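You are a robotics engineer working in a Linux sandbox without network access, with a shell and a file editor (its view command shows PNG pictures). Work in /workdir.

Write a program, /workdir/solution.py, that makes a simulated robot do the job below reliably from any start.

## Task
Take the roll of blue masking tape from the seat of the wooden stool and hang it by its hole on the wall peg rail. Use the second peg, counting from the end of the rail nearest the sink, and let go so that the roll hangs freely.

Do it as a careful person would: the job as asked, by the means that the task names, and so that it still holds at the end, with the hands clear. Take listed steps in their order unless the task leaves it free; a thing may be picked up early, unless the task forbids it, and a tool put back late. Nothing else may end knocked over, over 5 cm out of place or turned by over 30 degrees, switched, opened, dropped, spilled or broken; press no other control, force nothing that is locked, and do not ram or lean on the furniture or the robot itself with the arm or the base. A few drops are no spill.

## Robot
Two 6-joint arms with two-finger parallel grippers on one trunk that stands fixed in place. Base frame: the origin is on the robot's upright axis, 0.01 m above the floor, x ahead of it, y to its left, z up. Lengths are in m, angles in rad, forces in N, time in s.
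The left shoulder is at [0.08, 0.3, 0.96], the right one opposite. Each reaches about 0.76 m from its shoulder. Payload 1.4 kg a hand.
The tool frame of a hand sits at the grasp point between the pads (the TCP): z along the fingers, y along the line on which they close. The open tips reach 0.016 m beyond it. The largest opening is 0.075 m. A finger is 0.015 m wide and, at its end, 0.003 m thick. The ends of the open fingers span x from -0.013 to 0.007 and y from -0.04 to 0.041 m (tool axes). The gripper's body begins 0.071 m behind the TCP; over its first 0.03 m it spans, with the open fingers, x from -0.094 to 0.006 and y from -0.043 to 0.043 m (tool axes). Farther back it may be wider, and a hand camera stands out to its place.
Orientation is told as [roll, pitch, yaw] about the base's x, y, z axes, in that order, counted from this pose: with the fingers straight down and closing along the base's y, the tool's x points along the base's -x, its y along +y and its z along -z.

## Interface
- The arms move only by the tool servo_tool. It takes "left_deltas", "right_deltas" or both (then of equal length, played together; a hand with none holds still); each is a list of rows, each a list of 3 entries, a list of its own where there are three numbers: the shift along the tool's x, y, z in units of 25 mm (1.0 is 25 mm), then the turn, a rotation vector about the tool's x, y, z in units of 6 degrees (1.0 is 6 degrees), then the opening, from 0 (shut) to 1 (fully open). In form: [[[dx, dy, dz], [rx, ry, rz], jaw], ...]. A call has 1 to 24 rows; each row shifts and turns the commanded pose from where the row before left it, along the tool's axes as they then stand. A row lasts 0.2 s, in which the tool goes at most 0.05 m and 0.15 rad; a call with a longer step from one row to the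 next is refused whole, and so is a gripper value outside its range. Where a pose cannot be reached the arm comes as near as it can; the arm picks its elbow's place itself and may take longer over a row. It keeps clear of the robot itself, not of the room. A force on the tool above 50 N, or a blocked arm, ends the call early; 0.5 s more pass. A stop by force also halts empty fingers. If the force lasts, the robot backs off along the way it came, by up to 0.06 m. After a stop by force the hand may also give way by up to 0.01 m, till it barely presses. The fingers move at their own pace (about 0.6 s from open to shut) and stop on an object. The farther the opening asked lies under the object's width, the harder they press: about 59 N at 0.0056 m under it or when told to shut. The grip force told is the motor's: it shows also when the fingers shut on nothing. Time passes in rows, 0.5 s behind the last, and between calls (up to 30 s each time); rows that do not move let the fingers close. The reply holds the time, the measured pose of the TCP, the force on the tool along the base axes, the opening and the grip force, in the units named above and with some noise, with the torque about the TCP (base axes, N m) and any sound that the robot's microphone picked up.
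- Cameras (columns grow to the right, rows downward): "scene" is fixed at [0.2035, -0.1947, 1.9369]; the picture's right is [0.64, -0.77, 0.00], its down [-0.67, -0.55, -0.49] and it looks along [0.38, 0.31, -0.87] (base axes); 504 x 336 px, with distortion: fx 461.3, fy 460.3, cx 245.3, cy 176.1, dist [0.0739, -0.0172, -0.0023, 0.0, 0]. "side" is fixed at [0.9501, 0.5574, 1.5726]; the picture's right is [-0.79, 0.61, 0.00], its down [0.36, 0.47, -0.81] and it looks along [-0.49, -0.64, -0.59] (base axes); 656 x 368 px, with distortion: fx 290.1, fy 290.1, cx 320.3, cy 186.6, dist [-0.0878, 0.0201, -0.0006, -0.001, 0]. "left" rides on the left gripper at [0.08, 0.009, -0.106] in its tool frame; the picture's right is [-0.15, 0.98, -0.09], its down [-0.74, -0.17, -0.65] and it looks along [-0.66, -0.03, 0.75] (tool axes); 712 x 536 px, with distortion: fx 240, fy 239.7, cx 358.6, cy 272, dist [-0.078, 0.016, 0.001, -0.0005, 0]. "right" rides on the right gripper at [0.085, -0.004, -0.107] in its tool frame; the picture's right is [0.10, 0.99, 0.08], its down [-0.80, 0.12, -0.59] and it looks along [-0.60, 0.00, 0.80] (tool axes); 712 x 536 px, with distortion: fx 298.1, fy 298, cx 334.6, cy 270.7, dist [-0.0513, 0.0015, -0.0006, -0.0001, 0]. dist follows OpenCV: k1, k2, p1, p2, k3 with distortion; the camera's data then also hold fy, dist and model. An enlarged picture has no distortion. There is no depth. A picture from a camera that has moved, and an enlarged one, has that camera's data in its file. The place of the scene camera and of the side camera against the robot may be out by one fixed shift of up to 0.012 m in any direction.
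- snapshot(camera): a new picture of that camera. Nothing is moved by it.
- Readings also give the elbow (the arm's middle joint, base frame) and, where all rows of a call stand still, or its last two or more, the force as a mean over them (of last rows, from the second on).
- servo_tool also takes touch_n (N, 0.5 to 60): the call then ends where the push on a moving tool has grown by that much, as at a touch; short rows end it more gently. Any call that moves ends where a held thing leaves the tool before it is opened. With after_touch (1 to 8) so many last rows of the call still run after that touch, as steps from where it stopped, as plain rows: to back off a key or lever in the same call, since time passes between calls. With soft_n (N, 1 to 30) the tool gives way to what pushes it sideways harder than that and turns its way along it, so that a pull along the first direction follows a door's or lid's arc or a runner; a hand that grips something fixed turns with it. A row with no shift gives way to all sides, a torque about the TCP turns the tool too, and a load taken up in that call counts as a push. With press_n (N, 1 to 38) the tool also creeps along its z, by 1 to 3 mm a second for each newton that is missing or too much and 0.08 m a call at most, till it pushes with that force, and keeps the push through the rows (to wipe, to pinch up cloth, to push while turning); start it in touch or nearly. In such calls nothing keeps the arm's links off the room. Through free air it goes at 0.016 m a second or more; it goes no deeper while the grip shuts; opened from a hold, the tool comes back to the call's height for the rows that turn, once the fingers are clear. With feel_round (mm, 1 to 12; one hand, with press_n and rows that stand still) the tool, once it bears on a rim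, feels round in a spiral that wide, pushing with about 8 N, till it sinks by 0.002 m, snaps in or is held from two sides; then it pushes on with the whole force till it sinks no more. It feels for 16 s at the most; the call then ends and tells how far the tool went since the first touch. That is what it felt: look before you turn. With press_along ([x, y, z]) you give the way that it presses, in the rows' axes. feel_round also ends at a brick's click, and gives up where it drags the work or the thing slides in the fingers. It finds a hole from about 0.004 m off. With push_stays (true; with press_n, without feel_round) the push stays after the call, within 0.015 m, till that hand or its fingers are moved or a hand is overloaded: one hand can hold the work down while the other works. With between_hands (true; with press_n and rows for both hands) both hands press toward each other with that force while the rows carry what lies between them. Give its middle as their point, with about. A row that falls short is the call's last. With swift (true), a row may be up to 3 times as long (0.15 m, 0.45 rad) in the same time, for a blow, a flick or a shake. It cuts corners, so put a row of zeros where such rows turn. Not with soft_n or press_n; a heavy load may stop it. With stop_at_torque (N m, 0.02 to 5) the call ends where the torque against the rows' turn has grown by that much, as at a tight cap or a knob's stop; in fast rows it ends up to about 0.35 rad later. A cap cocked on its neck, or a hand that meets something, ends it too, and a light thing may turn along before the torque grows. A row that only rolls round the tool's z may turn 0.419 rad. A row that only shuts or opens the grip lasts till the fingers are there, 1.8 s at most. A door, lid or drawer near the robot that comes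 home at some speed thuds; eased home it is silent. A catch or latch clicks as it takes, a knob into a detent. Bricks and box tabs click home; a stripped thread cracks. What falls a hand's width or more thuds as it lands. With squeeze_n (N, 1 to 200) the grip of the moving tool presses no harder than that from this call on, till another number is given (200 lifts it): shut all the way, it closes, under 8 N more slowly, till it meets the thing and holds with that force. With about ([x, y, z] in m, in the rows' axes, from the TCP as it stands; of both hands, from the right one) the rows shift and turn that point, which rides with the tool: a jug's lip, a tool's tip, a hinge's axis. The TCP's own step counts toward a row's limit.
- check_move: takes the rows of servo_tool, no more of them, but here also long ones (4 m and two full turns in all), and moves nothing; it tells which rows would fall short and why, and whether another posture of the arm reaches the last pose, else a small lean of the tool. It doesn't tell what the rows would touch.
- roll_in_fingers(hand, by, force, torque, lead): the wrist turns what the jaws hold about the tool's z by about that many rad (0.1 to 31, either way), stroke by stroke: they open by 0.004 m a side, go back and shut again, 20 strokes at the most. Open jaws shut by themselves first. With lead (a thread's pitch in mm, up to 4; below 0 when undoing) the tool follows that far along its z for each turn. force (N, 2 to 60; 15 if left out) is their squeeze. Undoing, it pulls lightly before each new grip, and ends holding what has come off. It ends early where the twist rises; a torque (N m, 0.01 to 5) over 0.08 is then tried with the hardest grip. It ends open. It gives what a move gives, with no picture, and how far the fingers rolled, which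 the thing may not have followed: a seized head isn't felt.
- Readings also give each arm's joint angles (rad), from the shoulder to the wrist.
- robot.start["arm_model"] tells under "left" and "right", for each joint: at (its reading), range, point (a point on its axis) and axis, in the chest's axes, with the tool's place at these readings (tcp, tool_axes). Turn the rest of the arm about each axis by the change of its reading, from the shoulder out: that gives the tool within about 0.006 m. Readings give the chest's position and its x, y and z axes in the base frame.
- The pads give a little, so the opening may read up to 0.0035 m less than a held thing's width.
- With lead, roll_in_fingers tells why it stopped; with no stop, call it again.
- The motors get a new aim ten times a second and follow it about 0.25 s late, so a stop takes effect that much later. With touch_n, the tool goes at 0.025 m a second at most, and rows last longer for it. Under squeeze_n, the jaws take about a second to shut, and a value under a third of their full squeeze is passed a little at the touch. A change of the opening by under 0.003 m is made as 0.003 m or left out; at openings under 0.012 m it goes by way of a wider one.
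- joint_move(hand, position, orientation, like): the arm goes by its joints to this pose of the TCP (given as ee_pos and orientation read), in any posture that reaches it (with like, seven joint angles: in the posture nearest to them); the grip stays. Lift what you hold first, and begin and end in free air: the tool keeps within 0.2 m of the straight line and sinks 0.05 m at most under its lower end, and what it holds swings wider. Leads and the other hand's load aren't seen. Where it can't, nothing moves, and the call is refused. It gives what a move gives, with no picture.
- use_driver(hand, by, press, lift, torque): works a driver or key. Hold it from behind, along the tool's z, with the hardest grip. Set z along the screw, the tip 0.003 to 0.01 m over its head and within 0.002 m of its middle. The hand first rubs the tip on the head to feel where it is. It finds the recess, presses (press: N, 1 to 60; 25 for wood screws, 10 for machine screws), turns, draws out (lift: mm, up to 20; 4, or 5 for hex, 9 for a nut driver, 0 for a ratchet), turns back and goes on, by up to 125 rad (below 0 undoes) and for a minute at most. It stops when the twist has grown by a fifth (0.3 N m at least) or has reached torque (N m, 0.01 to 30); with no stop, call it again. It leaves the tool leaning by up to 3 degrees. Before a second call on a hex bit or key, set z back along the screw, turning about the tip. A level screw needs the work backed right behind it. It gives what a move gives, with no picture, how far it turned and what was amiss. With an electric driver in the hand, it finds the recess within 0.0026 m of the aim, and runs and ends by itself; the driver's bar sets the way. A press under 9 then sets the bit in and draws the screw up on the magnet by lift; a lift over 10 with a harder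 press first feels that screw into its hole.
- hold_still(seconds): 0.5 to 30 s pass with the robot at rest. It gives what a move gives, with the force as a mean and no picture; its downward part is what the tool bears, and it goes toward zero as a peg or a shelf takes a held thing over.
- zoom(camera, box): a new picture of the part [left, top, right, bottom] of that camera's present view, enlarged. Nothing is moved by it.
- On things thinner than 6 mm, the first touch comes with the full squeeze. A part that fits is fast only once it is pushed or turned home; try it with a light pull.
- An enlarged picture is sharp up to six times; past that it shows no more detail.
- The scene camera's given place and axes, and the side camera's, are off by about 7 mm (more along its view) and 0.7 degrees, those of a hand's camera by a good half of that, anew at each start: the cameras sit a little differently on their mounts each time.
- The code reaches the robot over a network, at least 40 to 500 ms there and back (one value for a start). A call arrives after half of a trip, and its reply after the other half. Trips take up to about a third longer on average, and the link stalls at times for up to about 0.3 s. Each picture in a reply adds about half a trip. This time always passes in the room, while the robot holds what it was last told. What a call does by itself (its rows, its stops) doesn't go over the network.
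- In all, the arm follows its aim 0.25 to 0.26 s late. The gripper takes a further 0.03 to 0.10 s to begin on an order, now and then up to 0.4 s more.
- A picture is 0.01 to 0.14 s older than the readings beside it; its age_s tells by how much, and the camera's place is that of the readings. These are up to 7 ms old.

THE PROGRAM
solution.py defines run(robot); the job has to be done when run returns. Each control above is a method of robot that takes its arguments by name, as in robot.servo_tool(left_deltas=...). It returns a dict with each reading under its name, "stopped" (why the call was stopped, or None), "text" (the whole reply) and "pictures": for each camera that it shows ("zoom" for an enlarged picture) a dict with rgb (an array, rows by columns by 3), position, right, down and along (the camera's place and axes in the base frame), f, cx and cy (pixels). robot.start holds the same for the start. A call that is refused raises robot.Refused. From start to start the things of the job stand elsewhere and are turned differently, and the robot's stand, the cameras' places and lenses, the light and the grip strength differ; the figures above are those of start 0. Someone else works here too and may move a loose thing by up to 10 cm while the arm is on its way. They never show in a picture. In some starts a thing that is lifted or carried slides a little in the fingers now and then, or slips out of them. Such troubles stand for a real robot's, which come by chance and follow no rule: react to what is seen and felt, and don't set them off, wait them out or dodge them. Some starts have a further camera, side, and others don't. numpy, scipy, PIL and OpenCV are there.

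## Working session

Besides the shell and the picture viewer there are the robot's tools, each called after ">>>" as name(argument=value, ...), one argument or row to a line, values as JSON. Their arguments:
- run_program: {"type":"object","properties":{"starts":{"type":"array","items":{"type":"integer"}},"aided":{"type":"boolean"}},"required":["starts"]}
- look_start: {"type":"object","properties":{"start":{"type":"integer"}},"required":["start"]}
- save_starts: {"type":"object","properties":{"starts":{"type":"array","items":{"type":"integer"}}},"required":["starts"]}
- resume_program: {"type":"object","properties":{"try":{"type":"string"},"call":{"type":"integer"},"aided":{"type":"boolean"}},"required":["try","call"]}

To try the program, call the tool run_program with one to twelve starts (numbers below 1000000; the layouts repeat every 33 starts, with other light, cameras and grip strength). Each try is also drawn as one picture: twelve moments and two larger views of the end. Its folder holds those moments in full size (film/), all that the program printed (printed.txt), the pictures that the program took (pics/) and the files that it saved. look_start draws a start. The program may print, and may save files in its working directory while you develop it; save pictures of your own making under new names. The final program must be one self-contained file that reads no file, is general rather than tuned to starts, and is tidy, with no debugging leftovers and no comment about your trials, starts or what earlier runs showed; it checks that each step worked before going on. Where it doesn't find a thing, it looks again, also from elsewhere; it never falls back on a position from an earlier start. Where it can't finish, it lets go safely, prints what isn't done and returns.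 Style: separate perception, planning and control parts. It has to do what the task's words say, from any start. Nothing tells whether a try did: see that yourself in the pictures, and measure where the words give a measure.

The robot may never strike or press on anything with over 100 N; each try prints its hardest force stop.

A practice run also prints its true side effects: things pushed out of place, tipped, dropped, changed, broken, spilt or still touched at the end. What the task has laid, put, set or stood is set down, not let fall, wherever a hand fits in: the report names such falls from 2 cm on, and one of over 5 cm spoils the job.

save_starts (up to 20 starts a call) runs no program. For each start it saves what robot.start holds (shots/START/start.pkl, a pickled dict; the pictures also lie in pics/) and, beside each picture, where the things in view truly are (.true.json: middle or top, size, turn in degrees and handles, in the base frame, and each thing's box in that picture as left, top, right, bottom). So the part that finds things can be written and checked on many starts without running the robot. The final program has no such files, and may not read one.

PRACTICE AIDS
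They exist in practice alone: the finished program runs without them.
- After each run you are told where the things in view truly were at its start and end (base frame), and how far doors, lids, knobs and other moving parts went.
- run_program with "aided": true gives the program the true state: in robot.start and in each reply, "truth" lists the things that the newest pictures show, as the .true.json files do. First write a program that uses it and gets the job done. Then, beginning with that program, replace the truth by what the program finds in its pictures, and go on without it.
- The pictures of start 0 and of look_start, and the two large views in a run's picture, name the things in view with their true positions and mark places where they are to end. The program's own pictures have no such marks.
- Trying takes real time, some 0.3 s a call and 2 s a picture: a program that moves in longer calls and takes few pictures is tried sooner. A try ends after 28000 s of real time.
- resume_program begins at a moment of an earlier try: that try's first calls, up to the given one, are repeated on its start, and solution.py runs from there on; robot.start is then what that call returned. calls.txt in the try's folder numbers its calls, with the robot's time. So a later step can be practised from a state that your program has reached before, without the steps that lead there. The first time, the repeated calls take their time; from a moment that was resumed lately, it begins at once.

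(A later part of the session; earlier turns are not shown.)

```bash
cd /workdir && sed -n 520,1040p solution.py
```

```text
    """The best fit of a roll that has the radius and about the axis of the given one, or None."""
    fits = [fit_roll(picture, replace(like, centre=centre), wobble)
            for centre in roll_guesses(picture, like)]
    fits = [roll for roll in fits if plausible(roll) and roll.match(picture) > 0.45]
    if not fits:
        return None
    return fit_roll(picture, max(fits, key=lambda roll: roll.match(picture)), wobble)


def find_seat(picture, near, reach, scale):
    """The middle of the stool's seat, within reach of the given point and at its height."""
    rim, coarse = circle(60), picture.blurred(2.0)
    offsets = np.arange(-reach, reach, 0.01)
    middles = near + np.stack(np.meshgrid(offsets, offsets, 0), -1).reshape(-1, 3)
    outlines = coarse.trace(middles[:, None] + SEAT_RADIUS * scale * rim, np.cross(Z, rim))
    return middles[np.argmax(coarse.edge_match(*outlines).sum(axis=1))]


def find_camera_mount(picture, opening):
    """A hand camera's pose in tool axes, corrected by where its picture shows the fingers."""
    edges = np.linspace(FINGER[[0, 4]], FINGER[[1, 5]], 12).reshape(-1, 3) + opening / 2 * Y
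    along = np.tile(unit(FINGER[[1, 5]] - FINGER[[0, 4]]), (12, 1))
    points = np.vstack([edges, edges * [1, -1, 1]])
    tangents = np.vstack([along, along * [-1, 1, -1]])

    def draw(shift):
        pixels, normals = picture.trace(points - shift[..., None, :], tangents)
        return pixels, normals, picture.holds(pixels)

    coarse = picture.blurred(1.5)
    shifts = CHANCE.normal(size=(3000, 3)) * 0.006
    outlines = draw(shifts)[:2]
    match = (coarse.edge_match(*outlines) * (coarse.brightening(*outlines) > 0)).mean(axis=1)
    shift = fit_outline(draw, picture.brightening, 0.05,
                        shifts[np.argmax(match - 300 * norm(shifts) ** 2)],
                        np.full(3, 0.02), (5, 3, 2))
    seen = picture.edge_match(*draw(shift)[:2]).mean() > 0.6
    return picture.pose.shifted(shift) if seen else picture.pose


def hand_solids(opening, roll):
    """Convex solids in tool axes that cover what a hand's camera sees of the hand and the roll."""
    def slab(xs, ys, z):
        return list(itertools.product(xs, ys, [z]))

    solids = [slab((-0.1, 0.012), (-0.06, 0.06), -0.06) + slab((-0.1, 0.01), (-0.06, 0.06), -0.15)]
    for side in -1, 1:
        pad, tip, heel = side * (opening / 2 + np.array([-0.005, 0.008, 0.046]))
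        solids.append(slab((-0.016, 0.011), (pad, tip), 0.02)
                      + slab((-0.08, -0.005), (pad, heel), -0.065))
    rims = np.array([roll.ring(share, 24) + level * roll.half_width * roll.axis
                     for share in (HOLE_SHARE - 0.04, 1.04) for level in (-1.05, 1.05)])
    solids += [np.vstack([rims[:, k - 1], rims[:, k]]) for k in range(24)]
    return [np.array(solid) for solid in solids]


@dataclass(frozen=True)
class Estimate:
    """What is known of the error of an arm's readings.

    spread holds the steps (as columns) by which it may be out; place(error) is the tool's pose.
    """
    error: np.ndarray
    spread: np.ndarray
    place: Callable

    @property
    def tool(self):
        return self.place(self.error)

    def varied(self, noise):
        return replace(self, error=self.error + noise @ self.spread.T)


def locate_by_roll(estimate, held, seen, eye):
    """The estimate after a far camera at eye has seen the roll that is held (in tool axes)."""
    across = turn_between(Z, unit(seen.centre - eye))

    def misfit(noise):
        roll = held.carried_by(estimate.varied(noise).tool)
        return np.r_[(roll.centre - seen.centre) @ across / [0.002, 0.002, 0.025],
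                     (roll.axis - seen.axis) / 0.06]

    now = misfit(np.zeros(6))
    effect = np.stack([misfit(step) - now for step in 1e-3 * np.eye(6)], -1) / 1e-3
    variance = np.linalg.inv(effect.T @ effect + np.eye(6))
    return replace(estimate.varied(-variance @ effect.T @ now),
                   spread=estimate.spread @ np.linalg.cholesky(variance))


def locate_by_rail(estimate, picture, camera, rail):
    """The estimate at which the rail fits the picture of the hand's camera best."""
    places = range(-1, PEG_COUNT)

    def moved(view, noise):
        return view.taken_from(estimate.varied(noise).tool @ camera)

    def best_of(view, options, count):
        def misfit(noise):
            support = np.maximum(rail.evidence(moved(view, noise), places), 0).sum()
            return 0.003 * noise @ noise - support

        return np.array(sorted(options, key=misfit)[:count])

    def fitted(view, noise, reaches):
        pegs = np.array(places)[rail.evidence(moved(view, noise), places) > -0.1]
        return fit_outline(lambda p: rail.draw(moved(view, p), np.union1d(pegs, TARGET_PEG)),
                           view.contrast, 2.0, noise, np.ones(6), reaches)

    coarse = picture.blurred(2.5)
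    best = np.zeros((1, 6))
    for scatter, samples, kept in (1.2, 1800, 16), (0.8, 600, 8), (0.4, 300, 6):
        options = best_of(coarse, CHANCE.choice(best, samples)
                          + scatter * CHANCE.normal(size=(samples, 6)), kept)
        fits = [fitted(picture, fitted(coarse, noise, (20, 14, 10, 7)), (6, 4, 3, 2))
                for noise in (*best, *options)]
        best = best_of(picture, [*best, *fits], 3)
    return estimate.varied(best[0])


# ----------------------------------------------------------------------------------------------
# Planning
# ----------------------------------------------------------------------------------------------

FULL_OPENING = 0.075
GRASP_OPENING = 0.062
RELEASE_OPENING = 0.05
TIP_GAP = 0.003                       # fingertips above the seat at the grasp
WIDEST_PINCH = 0.04                   # a wider part of the flat finger would wedge in the hole
HOVER = 0.045                         # the hand above its grasp, for the last look
HANG_DEPTHS = (0.032, 0.037, 0.042)   # the roll's middle, along the peg from the board
DETOUR_COST = 1.5                     # of first moving the roll to another part of the seat
HEADINGS = np.radians(np.arange(0, 360, 6))
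HANGING_LEANS = np.radians(np.arange(-32, 25, 8))
DETOUR_LEANS = np.radians([0, 14, 22, 28, 34, 40])
FACE_DOWN = np.diag([-1.0, 1.0, -1.0])
FACE_WALL = np.array([-Z, -X, Y]).T

# Till a hand has seen it, the peg may be nearer than it seems; by a whole place if miscounted.
REACH_ALLOWANCES = (0.0, 0.02, 0.04, 0.08, 0.12)


def angle_about(axis, a, b):
    """The turn about the axis that brings direction a nearest to direction b."""
    return np.arctan2(np.cross(a, b) @ axis, np.sum(a * b, -1) - (a @ axis) * (b @ axis))


def spun(axis, angle, v):
    """Vectors turned about one axis by as many angles."""
    angle, along = angle[..., None], np.multiply.outer(v @ axis, axis)
    return along + np.cos(angle) * (v - along) + np.sin(angle) * np.cross(axis, v)


def shortfall(value, least, ample):
    """A cost that is 0 where the value is ample, rises to 1 at the least and is infinite below."""
    return np.where(value > least, np.clip((ample - value) / (ample - least), 0, 1) ** 2, np.inf)


def hand_balls(opening, roll=None):
    """Balls (x, y, z, radius) in tool axes that cover the hand and the roll that it holds."""
    balls = [[x, y, -0.087, 0.02] for x in (-0.078, -0.044, -0.01) for y in (-0.028, 0.028)]
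    balls += [[-0.044, 0, -0.125, 0.036], [0.085, 0, -0.11, 0.025], [0.04, 0, -0.115, 0.012]]
    for side in -1, 1:
        for heel in -0.03, -0.06:
            balls += list(np.linspace([-0.004, side * (opening / 2 + 0.003), 0.006, 0.006],
                                      [heel, side * (opening / 2 + 0.02), -0.055, 0.021], 4))
    if roll:
        balls += [[*point, 1.2 * roll.half_width] for point in roll.ring(0.83, 10)]
    return np.array(balls)


class Arm:
    """Kinematics of one arm; all methods take and give stacks.

    error is the shift and turn by which the wrist is seen to lie off its reading.
    """

    def __init__(self, start, side):
        model = start["arm_model"][side]
        chest = Pose(np.array(start["chest position"]), np.array(start["chest axes"]).T)
        self.real_joints = norm(np.array(model["axis"])) > 0.5
        self.at = np.array(model["at"])[self.real_joints]
        self.low, self.high = np.array(model["range"])[self.real_joints].T
        self.points = chest.point(np.array(model["point"])[self.real_joints])
        self.axes = unit(np.array(model["axis"])[self.real_joints] @ chest.axes.T)
        self.tool = chest @ Pose(np.array(model["tcp"]),
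                                 turn(turn_vector(np.transpose(model["tool_axes"]))))
        flange, roll_axis = self.points[5], self.axes[5]
        self.wrist = flange + (self.points[4] - flange) @ roll_axis * roll_axis
        self.upper, self.fore = np.diff(self.points[1:4], axis=0)
        self.straight = self.at[2] - angle_about(self.axes[1], self.upper, self.fore)
        self.low[2] = self.straight
        self.side = side
        self.error = np.zeros(6)

    def displaced(self, poses, error):
        """The tool's poses after the wrist is shifted and turned by the error."""
        wrist = poses.point(self.tool.local(self.wrist))
        twist = turn(error[3:])
        return Pose(wrist + error[:3] + (poses.pos - wrist) @ twist.T, twist @ poses.axes)

    def forward(self, joints):
        """The tool's poses, and a point on each joint's axis."""
        moved, points = Pose(np.zeros((len(joints), 3)), np.eye(3)), []
        for point, axis, angle in zip(self.points, self.axes, (joints - self.at).T):
            points.append(moved.point(point))
            axes = moved.axes @ turn(angle[:, None] * axis)
            moved = Pose(points[-1] - axes @ point, axes)
        return self.displaced(moved @ self.tool, self.error), points

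    def inverse(self, poses):
        """Joint angles for the tool's poses, elbow up; slack() tells whether they exist."""
        base, shoulder, _, forearm_end = self.points[:4]
        swing_axis, pitch_axis, _, _, yaw_axis, roll_axis = self.axes
        motion = self.displaced(poses, -self.error) @ self.tool.inverse()
        wrist = motion.point(self.wrist) - base
        swing = angle_about(swing_axis, self.wrist - base, wrist)
        wrist, pointing, sideways = (spun(swing_axis, -swing, v) for v in
                                     (wrist, motion.axes @ roll_axis, motion.axes @ yaw_axis))
        pitch = angle_about(pitch_axis, roll_axis, pointing)
        span = base + wrist + spun(pitch_axis, pitch, forearm_end - self.wrist) - shoulder
        upper, fore = self.upper, self.fore
        cosine = (norm(span) ** 2 - upper @ upper - fore @ fore) / (2 * norm(upper) * norm(fore))
        bend = np.arccos(np.clip(cosine, -1, 1)) + self.straight - self.at[2]
        lift = angle_about(pitch_axis, upper + spun(pitch_axis, bend, fore), span)
        yaw = angle_about(yaw_axis, roll_axis, spun(pitch_axis, -pitch, pointing))
        sideways = spun(yaw_axis, -yaw, spun(pitch_axis, -pitch, sideways))
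        joints = self.at + np.stack([swing, lift, bend, pitch - lift - bend, yaw,
                                     angle_about(roll_axis, yaw_axis, sideways)], -1)
        middle = (self.low + self.high) / 2
        return (joints - middle + np.pi) % (2 * np.pi) - np.pi + middle

    def slack(self, joints):
        """How far the nearest joint is from its end; a centimetre of spare reach counts as 0.1."""
        length = norm(self.upper) + norm(self.fore)
        spare = length * (1 - np.cos((joints[..., 2] - self.straight) / 2))
        return np.minimum(np.minimum(joints - self.low, self.high - joints).min(-1), 10 * spare)

    def balls(self, joints, hand):
        """Middles and radii of balls that cover the arm with the given hand."""
        tool, (_, shoulder, elbow, forearm_end, motor, _) = self.forward(joints)
        wrist = tool.point(self.tool.local(self.wrist))
        links = [*np.linspace(shoulder, elbow, 5)[1:], *np.linspace(elbow, forearm_end, 5)[1:],
                 wrist, wrist + 1.5 * (motor - wrist)]
        middles = np.hstack([np.stack(links, 1), tool[:, None].point(hand[:, :3])])
        return middles, np.r_[np.full(len(links), 0.048), hand[:, 3]]


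def box_distance(points, low, high):
    outside = np.maximum(np.array(low) - points, points - np.array(high))
    return norm(np.maximum(outside, 0)) + np.minimum(outside.max(axis=-1), 0)


def gap_between(balls, others):
    """The distance of each ball from the nearest of the others; both as middles and radii."""
    (middles, radii), (places, sizes) = balls, others
    gaps = (cdist(middles.reshape(-1, 3), places.reshape(-1, 3))
            - np.broadcast_to(sizes, places.shape[:-1]).ravel())
    return gaps.min(axis=1).reshape(middles.shape[:-1]) - radii


@dataclass(frozen=True)
class Room:
    """What an arm keeps clear of: also all below the seat and all past the rail's sink end."""
    rail: Rail
    seat_height: float = 0.0
    obstacles: tuple = ()

    def with_balls(self, middles, radii):
        return replace(self, obstacles=(*self.obstacles, (middles, radii)))

    def board_distance(self, points):
        local = self.rail.pose.local(points) / self.rail.scale
        board = box_distance(local, [-BOARD_OVERHANG, 0, BOARD_BOTTOM],
                             [PEG_COUNT * PEG_PITCH, 1, BOARD_TOP])
        return self.rail.scale * np.minimum(board, BOARD_DEPTH - local[..., 1])

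    def clearance(self, middles, radii):
        """The least distance between each set of balls and anything else."""
        local = self.rail.pose.local(middles) / self.rail.scale
        peg = np.clip(np.round(local[..., :1] / PEG_PITCH), 0, PEG_COUNT - 1)
        from_root = local - peg * PEG_PITCH * X
        from_peg = from_root - np.clip(from_root @ PEG_AXIS, 0, KNOB_AT)[..., None] * PEG_AXIS
        distances = [
            self.board_distance(middles),
            self.rail.scale * (norm(from_peg) - KNOB_RADIUS),
            self.rail.scale * box_distance(local, [-9, -0.75, -9], [-0.3, 9, 9]),
            middles[..., 2] - self.seat_height,
            box_distance(middles, [-0.15, -0.42, 0], [0.14, 0.42, 0.9]),  # trunk
            box_distance(middles, [-0.2, -0.12, 0], [0.06, 0.12, 1.7]),   # mast and head
        ]
        distances += [gap_between((middles, 0.02), balls) for balls in self.obstacles]
        return (np.min(distances, axis=0) - radii).min(axis=-1)


def plan_path(arm, room, hand, start, goal):
    """Joint angles along a short and clear way from start to goal."""
    def along(corners):
        legs = [np.linspace(a, b, int(np.abs(b - a).max() / 0.04) + 2)[1:]
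                for a, b in zip(corners, corners[1:])]
        return np.vstack([start, *legs])

    at_start, at_goal = room.clearance(*arm.balls(np.array([start, goal]), hand))
    if at_goal < 0:
        raise Trouble(f"the {arm.side} arm has no room at its goal")
    thirds = np.linspace(start, goal, 4)[1:3]
    noise = CHANCE.normal(size=(600, 1, 6)) + 0.6 * CHANCE.normal(size=(600, 2, 6))
    detours = np.clip(thirds + np.linspace(0, 0.7, 600)[:, None, None] * noise,
                      np.minimum(arm.low + 0.2, thirds), np.maximum(arm.high - 0.2, thirds))
    ways = sorted(([start, *via, goal] for via in detours),
                  key=lambda corners: norm(np.diff(corners, axis=0)).sum())
    for ample, allowance in (0.055, 0.003), (0.03, 0.008):
        for path in map(along, ways):
            near_ends = np.minimum(at_start + 0.04 * norm(path - start),
                                   at_goal + 0.04 * norm(path - goal))
            wanted = np.minimum(near_ends - allowance, ample)
            if np.all(room.clearance(*arm.balls(path, hand)) >= wanted):
                return path
    raise Trouble(f"the {arm.side} arm has no clear way")


def out_of_the_way(arm, room, hand):
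    """Joint angles near those that the arm began with, with ample room to everything."""
    noise = CHANCE.normal(size=(1200, 6)) * [1, 0.6, 0.6, 0.5, 0.2, 0.2]
    options = arm.at + np.linspace(0, 0.9, len(noise))[:, None] * noise
    options = options[arm.slack(options) >= min(arm.slack(arm.at), 0.15)]
    clear = room.clearance(*arm.balls(options, hand))
    return options[np.argmin(norm(options - arm.at) + 30 * np.maximum(0.07 - clear, 0))]


@dataclass(frozen=True)
class Grip:
    """How a hand holds the roll: the roll's frame in tool axes, with z away from the hand."""
    frame: Pose
    radius: float

    @classmethod
    def pinching(cls, radius, side, lean):
        """The wall between the pads, the hole to that side of them, the fingers leaning so far."""
        axes = turn(-lean * Y)
        half_width = HALF_WIDTH_SHARE * radius
        along, _, deep = (np.linspace(FINGER[:-1], FINGER[1:], 40).reshape(-1, 3) @ axes).T
        face = max(deep.max() + TIP_GAP - 2 * half_width,
                   deep[along < along[deep.argmax()] - WIDEST_PINCH].max(initial=-1))
        touching = along[deep > face]
        middle = [(touching.min() + touching.max()) / 2, side * radius * (1 + HOLE_SHARE) / 2,
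                  face + half_width]
        return cls(Pose(axes @ middle, axes), radius)

    @property
    def roll(self):
        return Roll(self.frame.pos, self.frame.axes[:, 2], self.radius)

    @property
    def depth(self):
        """How far the fingertips reach past the roll's near face."""
        return self.frame.local(FINGER)[:, 2].max() + self.roll.half_width

    def holding(self, roll):
        """This grip, corrected to where the roll is seen in tool axes."""
        axes = turn_between(self.frame.axes[:, 2], roll.axis) @ self.frame.axes
        return Grip(Pose(roll.centre, axes), roll.radius)

    def tool_on(self, roll, heading):
        """The tool's pose when it has this grip on the lying roll, from that heading."""
        axes = turn_between(-Z, roll.axis) @ turn(np.multiply.outer(heading, Z)) @ FACE_DOWN
        return Pose(roll.centre, axes) @ self.frame.inverse()


def lookout_over(grasp):
    """The pose above a grasp from which the hand's camera sees all of the roll."""
    return Pose(grasp.point([0.015, 0, -0.06]) + HOVER * Z, grasp.axes)


def grasp_costs(arm, rail, grip, roll, headings=HEADINGS):
    """How awkward it is to take or set down the roll with this grip, from each heading."""
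    poses = grip.tool_on(roll, headings)
    down, above = arm.inverse(poses), arm.inverse(lookout_over(poses))
    clear = Room(rail).clearance(*arm.balls(down, hand_balls(GRASP_OPENING)))
    slack = np.minimum(arm.slack(down), arm.slack(above))
    return 3 * shortfall(slack, 0.05, 0.45) + 2 * shortfall(clear, 0.01, 0.04)


@dataclass(frozen=True)
class Hanging:
    """A way, or a stack of ways, to hang the roll: the tool's axes and the place on the peg."""
    axes: np.ndarray
    depth: np.ndarray

    def __getitem__(self, index):
        return Hanging(self.axes[index], self.depth[index])

    def route(self, rail, grip):
        """Tool poses with the hole before the knob, round it, past it and down on the shaft."""
        into, upright = self.axes @ grip.roll.axis, rail.pose.axes[:, 2]
        up = unit(upright - (into @ upright)[..., None] * into)
        to_fingers = self.axes @ grip.frame.axes @ unit(grip.frame.local(FINGER[1]) * [1, 1, 0])
        knob, past, shaft = (rail.on_peg(TARGET_PEG, depth)
                             for depth in (KNOB_AT, self.depth + 0.012, self.depth))
        slant = np.abs(up @ rail.pose.axes @ PEG_AXIS)[..., None]
        play = HOLE_SHARE * grip.radius - SHAFT_RADIUS * rail.scale - slant * grip.roll.half_width
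        centres = (knob + 0.009 * to_fingers - 0.05 * into, knob + 0.009 * to_fingers,
                   past + 0.017 * to_fingers, shaft - play * up)
        return [Pose(centre - self.axes @ grip.frame.pos, self.axes) for centre in centres]

    def way_out(self, grip):
        """The shift that draws the opened fingers off the hanging roll."""
        return -0.1 * self.axes @ grip.roll.axis


def plan_hanging(arm, rail, grip, allowance):
    """The best way to hang the roll from this grip and its cost, infinite if there is none.

    It is planned as if the rail were nearer to the shoulder by the allowance.
    """
    to_shoulder = unit(arm.points[1] - rail.on_peg(TARGET_PEG, 0.0))
    rail = replace(rail, pose=rail.pose.shifted(allowance * to_shoulder))
    tilts = np.radians([(pitch, 0, yaw) for pitch in range(-7, 22, 7) for yaw in range(-21, 22, 7)])
    clock = turn(np.radians(np.arange(0, 360, 8))[:, None] * Z)
    axes = (rail.pose.axes @ turn(tilts)[:, None] @ FACE_WALL @ clock).reshape(-1, 3, 3)
    ways = Hanging(np.tile(axes @ grip.frame.axes.T, (len(HANG_DEPTHS), 1, 1)),
                   rail.scale * np.repeat(HANG_DEPTHS, len(axes))[:, None])
    slack = np.min([arm.slack(arm.inverse(poses)) for poses in ways.route(rail, grip)], axis=0)
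    ways, slack = ways[slack > 0.005], slack[slack > 0.005]
    if not len(slack):
        return None, np.inf

    def clearance(poses, opening):
        return Room(rail).clearance(*arm.balls(arm.inverse(poses), hand_balls(opening)))

    _, knob, past, rest = ways.route(rail, grip)
    wall = (1 - HOLE_SHARE) * grip.radius
    hand_clear = np.min([clearance(knob, wall), clearance(past, wall),
                         clearance(rest, RELEASE_OPENING)], axis=0)
    rim = grip.roll.ring(1.0, 16) + grip.roll.half_width * grip.roll.axis
    roll_clear = Room(rail).board_distance(rest[:, None].point(rim)).min(axis=1)
    askew = 1 + ways.axes @ grip.roll.axis @ rail.pose.axes @ PEG_AXIS
    fingers_high = 1 + ways.axes[:, 2] @ unit(FINGER[1] - grip.frame.pos)
    costs = (4 * shortfall(slack, 0, 0.35) + 2 * shortfall(hand_clear, 0, 0.02)
             + 2 * shortfall(roll_clear, 0, 0.016) + 12 * askew + fingers_high
             + 4 * shortfall(SHAFT_LENGTH - ways.depth[:, 0] / rail.scale, 0.008, 0.024))
    return ways[costs.argmin()], costs.min()


@dataclass(frozen=True)
class Pick:
    """A plan to take the roll: to hang it or, with a spot, to set it down there for another try."""
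    arm: Arm
    grip: Grip
    cost: float
    spot: np.ndarray = None
    heading: float = None


def rate_grips(arms, rail, radius):
    """The grips with which the roll can be hung, each with the cost of that."""
    for allowance in REACH_ALLOWANCES:
        picks = []
        for arm, side, lean in itertools.product(arms, (1, -1), HANGING_LEANS):
            grip = Grip.pinching(radius, side, lean)
            awkward = lean ** 2 + 12 * max(lean - 0.2, 0) ** 2
            cost = plan_hanging(arm, rail, grip, allowance)[1] + awkward
            if np.isfinite(cost):
                picks.append(Pick(arm, grip, cost))
        if picks:
            return picks
    raise Trouble("the peg is out of reach")


def cheapest_pick(picks, rail, roll):
    """The best of these picks for the roll as it lies, with its heading and whole cost."""
    def aimed(pick):
        costs = grasp_costs(pick.arm, rail, pick.grip, roll)
        return replace(pick, heading=HEADINGS[costs.argmin()], cost=pick.cost + costs.min())

    return min(map(aimed, picks), key=lambda pick: pick.cost)


def spots_on_seat(seat, scale):
    """Places well inside the seat's edge."""
    return seat + 0.5 * SEAT_RADIUS * scale * circle(12)


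def plan_pick(picks, arms, rail, roll, seat):
    """The best of the picks, or one that first brings the roll into easier reach on the seat."""
    best = cheapest_pick(picks, rail, roll)
    if best.cost > DETOUR_COST:
        detours = []
        for spot in spots_on_seat(seat, rail.scale):
            moved = roll.lying_at(spot)
            onward = DETOUR_COST + cheapest_pick(picks, rail, moved).cost
            for arm, side, lean in itertools.product(arms, (1, -1), DETOUR_LEANS):
                grip = Grip.pinching(roll.radius, side, lean)
                cost = onward + 4 * lean ** 2 + grasp_costs(arm, rail, grip, moved).min()
                detours.append(Pick(arm, grip, cost, spot))
        best = cheapest_pick(picks + detours, rail, roll)
    if np.isinf(best.cost):
        raise Trouble("the roll is out of reach")
    return best


def plan_placing(arm, rail, grip, now, places):
    """The tool's pose that lays the held roll at the handiest place, with little turning."""
    options = []
    for roll in places:
        poses = grip.tool_on(roll, HEADINGS)
        turning = norm(turn_vector(poses.axes @ now.axes.T))
        costs = grasp_costs(arm, rail, grip, roll) + 0.3 * turning
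        options.append((costs.min(), poses[costs.argmin()]))
    cost, pose = min(options, key=lambda option: option[0])
    if np.isinf(cost):
        raise Trouble("the seat is out of reach with this grip")
    return pose


def plan_viewpoint(arm, rail, grip, picture, camera, front, wanted):
    """A pose near the one in front of the peg, from which the hand's camera sees the rail well.

    The picture tells what the hand and the roll hide, camera is its pose in tool axes, and
    wanted weighs the places on the rail, beginning with the one before the first peg.
    """
```

```bash
cd /workdir && sed -n 1040,1544p solution.py
```

```text
    """
    steps = CHANCE.uniform([-0.12, -0.14, -0.06, -0.2, -0.5, -0.6],
                           [0.08, -0.04, 0.04, 0.2, 0.5, 0.6], (600, 6))
    poses = Pose(front.pos + steps[:, :3] @ rail.pose.axes.T,
                 turn(steps[:, 3:] @ rail.pose.axes.T) @ front.axes)
    joints = arm.inverse(poses)
    clear = Room(rail).clearance(*arm.balls(joints, hand_balls(0.02, grip.roll)))
    costs = (0.5 * shortfall(arm.slack(joints), 0.03, 0.25) + shortfall(clear, 0.035, 0.065)
             + norm(steps * [2, 1, 2, 0.4, 0.4, 0.4]))
    for k in np.flatnonzero(np.isfinite(costs)):
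        visible = rail.draw(picture.taken_from(poses[k] @ camera), range(-1, len(wanted) - 1))[2]
        costs[k] -= visible.reshape(len(wanted), -1).mean(axis=1) @ wanted
    if np.isinf(costs.min()):
        raise PoorGrip("the hand has no place from which to look at the rail")
    return poses[costs.argmin()]


# ----------------------------------------------------------------------------------------------
# Control
# ----------------------------------------------------------------------------------------------

TOUCH_FORCE = 25     # N; just above what the joints' friction adds to the force that is read
EMPTY_WIDTH = 0.006  # fingers closer than this hold nothing

# The shift and turn by which the command may lead the tool; most upward, since a load makes it sag.
LEAD_RANGE = ([-0.02, -0.02, -0.015, -0.11, -0.11, -0.06], [0.02, 0.02, 0.04, 0.11, 0.11, 0.06])


class Link:
    """The robot, with its latest readings."""

    def __init__(self, robot):
        self.robot = robot
        self.readings = dict(robot.start)
        self.fixed_cameras = {name: Picture(robot.start["pictures"][name])
                              for name in ("scene", "side") if name in robot.start["pictures"]}

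    def call(self, control, **arguments):
        try:
            reply = getattr(self.robot, control)(**arguments)
        except self.robot.Refused as refusal:
            raise Trouble(f"{control} was refused: {refusal}") from refusal
        self.readings.update(reply)
        return reply

    def picture(self, camera):
        return Picture(self.call("snapshot", camera=camera)["pictures"][camera])

    def zoom(self, camera, middle, half):
        size = self.fixed_cameras[camera].size
        middle = np.clip(middle, 0, size)
        box = np.clip([middle - half, middle + half], 0, size).astype(int).ravel().tolist()
        return Picture(self.call("zoom", camera=camera, box=box)["pictures"]["zoom"])

    def close_up(self, camera, point, reach):
        """An enlarged picture of what lies within reach of a point, from a fixed camera."""
        whole = self.fixed_cameras[camera]
        half = max(reach * whole.focal[0] / norm(point - whole.pose.pos), 20)
        return self.zoom(camera, whole.project(point), half)

    def survey(self):
        """Each fixed camera's name with its pictures: the whole view, then enlarged parts."""
        for camera, whole in self.fixed_cameras.items():
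            yield camera, self.picture(camera)
            for middle in itertools.product((0.3, 0.7), repeat=2):
                yield camera, self.zoom(camera, middle * whole.size, 0.3 * whole.size)


class Hand:
    """One arm with its gripper and its camera."""

    def __init__(self, link, side):
        self.link, self.side = link, side
        self.arm = Arm(link.robot.start, side)
        self.aim = self.read_pose  # the commanded pose, which the soft joints trail
        self.jaw = self.width
        self.grip = None
        self.way_back = []         # poses that lead out of a tight place, the nearest last
        picture = Picture(link.robot.start["pictures"][side])
        self.camera = find_camera_mount(picture.taken_from(self.pose.inverse() @ picture.pose),
                                        self.width)

    def reading(self, name):
        return np.array(self.link.readings[f"{self.side}_{name}"], float)

    @property
    def read_pose(self):
        axes = Rotation.from_euler("xyz", self.reading("orientation")).as_matrix() @ FACE_DOWN
        return Pose(self.reading("ee_pos"), axes)

    @property
    def pose(self):
        return self.arm.displaced(self.read_pose, self.arm.error)

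    @property
    def joints(self):
        return self.reading("joint angles")[self.arm.real_joints]

    @property
    def width(self):
        return float(self.reading("gripper_width"))

    @property
    def shape(self):
        return hand_balls(max(self.width, self.jaw), self.grip and self.grip.roll)

    def balls(self):
        return self.arm.balls(self.joints[None], self.shape)

    def estimate(self, doubt):
        """The arm's present error, which may be out by about that shift and turn."""
        read = self.read_pose
        return Estimate(self.arm.error, np.diag(np.repeat(doubt, 3)),
                        lambda error: self.arm.displaced(read, error))

    def look(self):
        return self.link.picture(self.side).taken_from(self.pose @ self.camera)

    def _play(self, aims, **options):
        """Aim at each pose in turn, a row for each. Tells whether all rows were played."""
        jaw = min(self.jaw / FULL_OPENING, 1.0)
        for first in range(0, len(aims), 24):
            part = [self.aim, *aims[first:first + 24]]
            steps = [a.inverse() @ b for a, b in zip(part, part[1:])]
            rows = [[(step.pos / 0.025).tolist(),
                     (turn_vector(step.axes) / np.radians(6)).tolist(), jaw] for step in steps]
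            reply = self.link.call("servo_tool", **{f"{self.side}_deltas": rows}, **options)
            self.aim = self.read_pose if reply["stopped"] else part[-1]
            if self.grip and self.width < EMPTY_WIDTH:
                self.grip = None
                raise Trouble("the roll slipped out of the fingers")
            if reply["stopped"]:
                return False
        return True

    def shut(self):
        self.jaw = 0.0
        self._play([self.aim] * 3)

    def open(self, width):
        """Open by degrees, so that the roll settles without a jolt."""
        self.grip = None
        for opening in *(self.width + np.array([0.001, 0.0042, 0.0074, 0.015])), width:
            self.jaw = opening
            self._play([self.aim] * 2)

    def _head_for(self, goal, lead, **options):
        step = self.aim.step_to(self.arm.displaced(goal, -self.arm.error).nudged(lead))
        rows = int(max(norm(step[:3]) / 0.012, norm(step[3:]) / 0.08)) + 1
        return self._play([self.aim.nudged(step * (k + 1) / rows) for k in range(rows)], **options)

    def is_at(self, goal, tolerance):
        return norm(goal.pos - self.pose.pos) < tolerance

    def move_to(self, goal, tolerance, **options):
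        """Go straight to a pose, making up for the joints' lag."""
        for _ in range(4):
            lead = np.clip(self.read_pose.step_to(self.aim), *LEAD_RANGE)
            if not self._head_for(goal, lead, **options) or self.is_at(goal, tolerance):
                return

    def advance(self, goal):
        """Go gently into a tight place and note the way back."""
        self.way_back.append(self.pose)
        self.move_to(goal, 0.002, touch_n=TOUCH_FORCE)

    def lower(self, goal):
        """The same with no allowance for sag, so that a support there bears just the load."""
        self.way_back.append(self.pose)
        self._head_for(goal, np.zeros(6), touch_n=TOUCH_FORCE)

    def withdraw(self):
        while self.way_back:
            self.move_to(self.way_back.pop(), 0.01)

    def travel(self, room, goal):
        """Go to these joint angles by a clear way."""
        poses = self.arm.forward(plan_path(self.arm, room, self.shape, self.joints, goal))[0]
        aims = self.arm.displaced(poses, -self.arm.error)
        kept = [aims[0]]
        for k in range(1, len(aims.pos)):
            step = kept[-1].step_to(aims[k])
            if norm(step[:3]) > 0.035 or norm(step[3:]) > 0.13:
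                kept.append(aims[k - 1])
        if not self._play(kept + [aims[-1]] * 2) or not self.is_at(poses[-1], 0.04):
            raise Trouble(f"the {self.side} arm was held up on its way")


# ----------------------------------------------------------------------------------------------
# The job
# ----------------------------------------------------------------------------------------------

ATTEMPTS = 8
FIRM_DEPTH = 0.012  # the roll is carried only with the fingertips at least this deep

# The shift and turn by which the wrist may be out: unseen, after a long move and after a short one.
GREAT_DOUBT, FAIR_DOUBT, SMALL_DOUBT = (0.013, 0.07), (0.007, 0.04), (0.004, 0.025)

# How much each place on the rail matters at each look, from the place before the first peg on.
RAIL_LOOKS = ([1, 1, 1, 1, 0.5], [2, 2, 1, 0.3], [0, 0.5, 1, 0.5, 0.5, 0.5, 1, 1], [1, 1, 2, 1])


class Job:
    """The steps of the job. Each of them raises Trouble where its check fails."""

    def __init__(self, robot):
        self.link = Link(robot)
        self.hands = {side: Hand(self.link, side) for side in ("left", "right")}
        self.arms = [hand.arm for hand in self.hands.values()]
        self.rail, self.rail_camera, self.rail_pictures = self.find_rail()
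        self.radius = ROLL_RADIUS * self.rail.scale
        self.picks = rate_grips(self.arms, self.rail, self.radius)
        self.seat = None
        self.seat_height = SEAT_HEIGHT * self.rail.scale
        self.tried_peg = False

    # Moving about

    def holder(self):
        return next((hand for hand in self.hands.values() if hand.grip), None)

    def other(self, hand):
        return next(other for other in self.hands.values() if other is not hand)

    def room_for(self, hand):
        return Room(self.rail, self.seat_height).with_balls(*self.other(hand).balls())

    def make_way(self, hand, middles, radii):
        """Draw an arm back from these balls, if it is near them."""
        if gap_between((middles, radii), hand.balls()).min() < 0.05:
            room = self.room_for(hand)
            hand.travel(room, out_of_the_way(hand.arm, room.with_balls(middles, radii), hand.shape))

    def bring(self, hand, *poses):
        """Bring a hand to the first pose, with the other arm clear of its way and of all poses."""
        arm = hand.arm
        goals = [arm.inverse(pose) for pose in poses]
        way = plan_path(arm, Room(self.rail, self.seat_height), hand.shape, hand.joints, goals[0])
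        self.make_way(self.other(hand), *arm.balls(np.vstack([way, goals]), hand.shape))
        hand.travel(self.room_for(hand), goals[0])

    # Finding things

    def find_rail(self):
        for camera, picture in self.link.survey():
            line = find_peg_line(picture)
            if line:
                return count_pegs(line, [picture])[0], camera, [picture]
        raise Trouble("the peg rail was not found")

    def may_lie_on_seat(self, roll):
        return (abs(roll.centre[2] - roll.half_width - self.seat_height) < 0.1
                and norm(roll.centre[:2]) < 1.1)

    def search_roll(self):
        """The roll on the seat, from any camera; the arms step aside if none shows it."""
        like = Roll(np.array([0.5, 0.0, self.seat_height]), -Z, self.radius)
        for _ in range(3):
            for camera in [*self.link.fixed_cameras, *self.hands]:
                fixed = camera in self.link.fixed_cameras
                picture = self.link.picture(camera)
                roll = find_roll(picture, like, 0.01 if fixed else 0.07, self.may_lie_on_seat)
                if roll and fixed:
                    close_up = self.link.close_up(camera, roll.centre, 3 * self.radius)
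                    roll = find_roll(close_up, roll, 0.01, self.may_lie_on_seat)
                if roll:
                    if self.seat is None:
                        self.seat = find_seat(picture, roll.centre - roll.half_width * Z,
                                              SEAT_RADIUS, self.rail.scale)
                    return roll
            eye = self.link.fixed_cameras["scene"].pose.pos
            for hand in self.hands.values():
                sight_line = np.linspace(eye, hand.pose.pos, 12)
                self.make_way(hand, sight_line[None], np.full(12, 0.06))
        raise Trouble("the roll is not to be seen on the stool")

    def see_lying_roll(self, hand, expected):
        roll = find_roll(hand.look(), replace(expected, axis=-Z), 0.07, self.may_lie_on_seat)
        if roll:
            self.seat_height = roll.centre[2] - roll.half_width
        return roll

    def see_grip(self, hand, expected):
        """How the roll lies between the fingers, and the picture with both marked as in the way."""
        picture, like = hand.look(), expected.roll.carried_by(hand.pose)
        roll = find_roll(picture, like, 0.3, lambda roll: roll.distance_to(like) < 0.05)
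        if not roll:
            raise PoorGrip("the roll is not to be seen between the fingers")
        grip = expected.holding(roll.carried_by(hand.pose.inverse()))
        picture.hide([hand.pose.point(solid) for solid in hand_solids(hand.width, grip.roll)])
        return grip, picture

    def see_rail(self, hand, doubt):
        """Measure the grip, and the hand's pose against the rail.

        Gives the picture of the hand's camera, or None if the rail does not show in it.
        """
        hand.grip, picture = self.see_grip(hand, hand.grip)
        estimate, like = hand.estimate(doubt), hand.grip.roll.carried_by(hand.pose)
        afar = self.link.close_up(self.rail_camera, like.centre, 2.5 * self.radius)
        seen = find_roll(afar, like, 0.15, lambda roll: roll.distance_to(like) < 0.1)
        if seen:
            estimate = locate_by_roll(estimate, hand.grip.roll, seen, afar.pose.pos)
            hand.arm.error = estimate.error
        estimate = locate_by_rail(estimate, picture, hand.camera, self.rail)
        picture = picture.taken_from(estimate.tool @ hand.camera)
        if self.rail.match(picture) < 0.48:
            return None
        hand.arm.error = estimate.error
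        return picture

    def roll_hangs(self):
        """Whether the roll, held by no hand, is seen on the peg once it has had time to settle."""
        if not self.tried_peg or self.holder():
            return False
        self.link.call("hold_still", seconds=2)
        middle = self.rail.on_peg(TARGET_PEG, HANG_DEPTHS[0]) - 0.55 * self.radius * Z
        like = Roll(middle, self.rail.pose.axes[:, 1], self.radius)
        pictures = itertools.chain(
            (self.link.close_up(camera, middle, 0.15) for camera in self.link.fixed_cameras),
            (hand.look() for hand in self.hands.values()))
        return any(find_roll(picture, like, 0.2, lambda roll: roll.distance_to(like) < 0.05)
                   for picture in pictures)

    # Taking the roll

    def approach(self):
        """Bring a hand over the roll. Gives the pick and the roll as that hand sees it."""
        roll = None
        for _ in range(5):
            expected = roll or self.search_roll()
            pick = plan_pick(self.picks, self.arms, self.rail, expected, self.seat)
            hand, grasp = self.hands[pick.arm.side], pick.grip.tool_on(expected, pick.heading)
            hand.jaw = GRASP_OPENING
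            self.bring(hand, lookout_over(grasp), grasp)
            roll = self.see_lying_roll(hand, expected)
            if roll and roll.distance_to(expected) < 0.035:
                costs = grasp_costs(pick.arm, self.rail, pick.grip, roll, np.array([pick.heading]))
                if np.isfinite(costs[0]):
                    return pick, roll
        raise Trouble("no hand got a good look at the roll")

    def grasp(self, hand, pick, roll):
        """Lower the fingers over the roll's wall and shut them."""
        for _ in range(3):
            hand.move_to(pick.grip.tool_on(roll, pick.heading).shifted(HOVER * Z), 0.005)
            expected, roll = roll, self.see_lying_roll(hand, roll)
            if not roll or roll.distance_to(expected) > 0.025:
                raise Trouble("the roll is no longer where it was")
            if roll.distance_to(expected) < 0.008:
                break
        hand.advance(pick.grip.tool_on(roll, pick.heading))
        if self.see_grip(hand, pick.grip)[0].roll.distance_to(pick.grip.roll) > 0.01:
            raise Trouble("the fingers did not get over the roll's wall")
        hand.shut()
        try:
            if hand.width < EMPTY_WIDTH:
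                raise Trouble("the fingers shut on nothing")
            hand.grip = self.see_grip(hand, pick.grip)[0]
        except Trouble:
            hand.open(GRASP_OPENING)
            raise

    def set_down(self, hand, spots):
        """Lay the held roll on the seat, at the handiest of these spots, and draw back."""
        hand.arm.error = np.zeros(6)
        flat = Roll((self.seat_height + hand.grip.roll.half_width) * Z, -Z, self.radius)
        place = plan_placing(hand.arm, self.rail, hand.grip, hand.pose,
                             [flat.lying_at(spot) for spot in spots])
        self.bring(hand, place.shifted(HOVER * Z), place)
        hand.lower(place)
        if not hand.is_at(place, 0.02):
            raise Trouble("the roll did not come down on the seat")
        hand.way_back.insert(0, lookout_over(place))
        hand.open(GRASP_OPENING)
        hand.withdraw()

    def slide(self, hand, spot):
        """Draw the pinched roll a little along the seat, toward the spot, and let go."""
        way = (spot - hand.pose.point(hand.grip.frame.pos)) * [1, 1, 0]
        goal = hand.pose.shifted(min(norm(way), 0.045) * unit(way))
        hand.way_back = [lookout_over(goal), goal.shifted(HOVER * Z)]
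        hand.move_to(goal, 0.006, touch_n=TOUCH_FORCE)
        hand.open(GRASP_OPENING)
        hand.withdraw()

    def fetch(self):
        """Lift the roll with a hand and a grip that can hang it."""
        for _ in range(4):
            pick, roll = self.approach()
            hand = self.hands[pick.arm.side]
            self.grasp(hand, pick, roll)
            if hand.grip.depth < FIRM_DEPTH:
                self.slide(hand, roll.centre if pick.spot is None else pick.spot)
                continue
            hand.withdraw()
            hand.grip = self.see_grip(hand, hand.grip)[0]
            if hand.grip.depth < FIRM_DEPTH:
                self.set_down(hand, [hand.pose.point(hand.grip.frame.pos)])
            elif pick.spot is not None:
                self.set_down(hand, [pick.spot])
            else:
                return hand
        raise Trouble("no hand got a grip that can hang the roll")

    # Hanging it

    def find_peg(self, hand):
        """Look at the rail with the hand's camera till its place and the count of pegs are sure."""
        for wanted in RAIL_LOOKS:
            hand.grip, picture = self.see_grip(hand, hand.grip)
            route = self.choose_hanging(hand, REACH_ALLOWANCES).route(self.rail, hand.grip)
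            self.bring(hand, plan_viewpoint(hand.arm, self.rail, hand.grip, picture, hand.camera,
                                            route[0], wanted), *route)
            picture = self.see_rail(hand, GREAT_DOUBT)
            if picture:
                self.rail_pictures.append(picture)
                rail, margin = count_pegs(self.rail, self.rail_pictures)
                if margin > 0.05 and norm(rail.pose.pos - self.rail.pose.pos) > 0.01:
                    self.rail, self.picks = rail, rate_grips(self.arms, rail, self.radius)
                    raise Trouble("the pegs had been miscounted")
                if margin > 0.2:
                    return
        raise Trouble("the hand's camera does not show where the rail begins")

    def choose_hanging(self, hand, allowances=(0.0,)):
        for allowance in allowances:
            hanging, cost = plan_hanging(hand.arm, self.rail, hand.grip, allowance)
            if np.isfinite(cost):
                return hanging
        self.picks = rate_grips(self.arms, self.rail, self.radius)  # with the reach as measured
        raise PoorGrip("the peg is out of reach with this grip")

    def sighted_route(self, hand, hanging, doubt):
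        """The route onto the peg, after a new look at the grip and the rail."""
        if not self.see_rail(hand, doubt):
            raise Trouble("the hand's camera lost sight of the rail")
        return hanging.route(self.rail, hand.grip)

    def thread(self, hand, hanging):
        """Bring the roll's hole before the knob, round it and past it."""
        for stage, doubt in enumerate((FAIR_DOUBT, SMALL_DOUBT, SMALL_DOUBT)):
            goal = self.sighted_route(hand, hanging, doubt)[stage]
            hand.advance(goal)
            if not hand.is_at(goal, 0.01):
                raise Trouble("the roll did not go over the knob")

    def rest_on_peg(self, hand, hanging):
        """Lower the roll, a little farther each time, till the peg's shaft is seen to bear it."""
        goal = self.sighted_route(hand, hanging, SMALL_DOUBT)[-1]
        for farther in 0.0, 0.004, 0.008:
            hand.lower(goal.shifted(farther * self.rail.pose.axes @ (Y - Z)))
            goal = self.sighted_route(hand, hanging, SMALL_DOUBT)[-1]
            if self.rail.bears(hand.grip.roll.carried_by(hand.pose)):
                return
        raise Trouble("the roll is not seen to rest on the peg behind its knob")

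    def hang(self, hand):
        """Put the held roll on the peg, let go and draw back."""
        self.find_peg(hand)
        hanging = self.choose_hanging(hand)
        self.bring(hand, *hanging.route(self.rail, hand.grip))
        self.tried_peg = True
        self.thread(hand, hanging)
        self.rest_on_peg(hand, hanging)
        hand.way_back = [hand.pose.shifted(hanging.way_out(hand.grip))]
        hand.open(RELEASE_OPENING)
        hand.withdraw()
        if not self.roll_hangs():
            raise Trouble("the roll is not seen on the peg after letting go")

    # The whole of it

    def recover(self, let_go):
        """Get the hands out of tight places and, if asked, the roll back on the seat."""
        for _ in range(3):
            try:
                for hand in self.hands.values():
                    hand.withdraw()
                    if hand.grip and let_go:
                        self.set_down(hand, spots_on_seat(self.seat, self.rail.scale))
                return
            except Trouble as trouble:
                print(f"While drawing back, {trouble}.")

    def do(self):
        for _ in range(ATTEMPTS):
            try:
                self.hang(self.holder() or self.fetch())
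                return
            except Trouble as trouble:
                print(f"A step failed: {trouble}.")
                self.recover(let_go=isinstance(trouble, PoorGrip))
            if self.roll_hangs():
                return
        self.recover(let_go=True)
        raise Trouble("no attempt left it there")


def run(robot):
    try:
        Job(robot).do()
        print("The roll hangs on the second peg.")
    except Trouble as trouble:
        print(f"Not done: the roll does not hang on the second peg, as {trouble}.")
```

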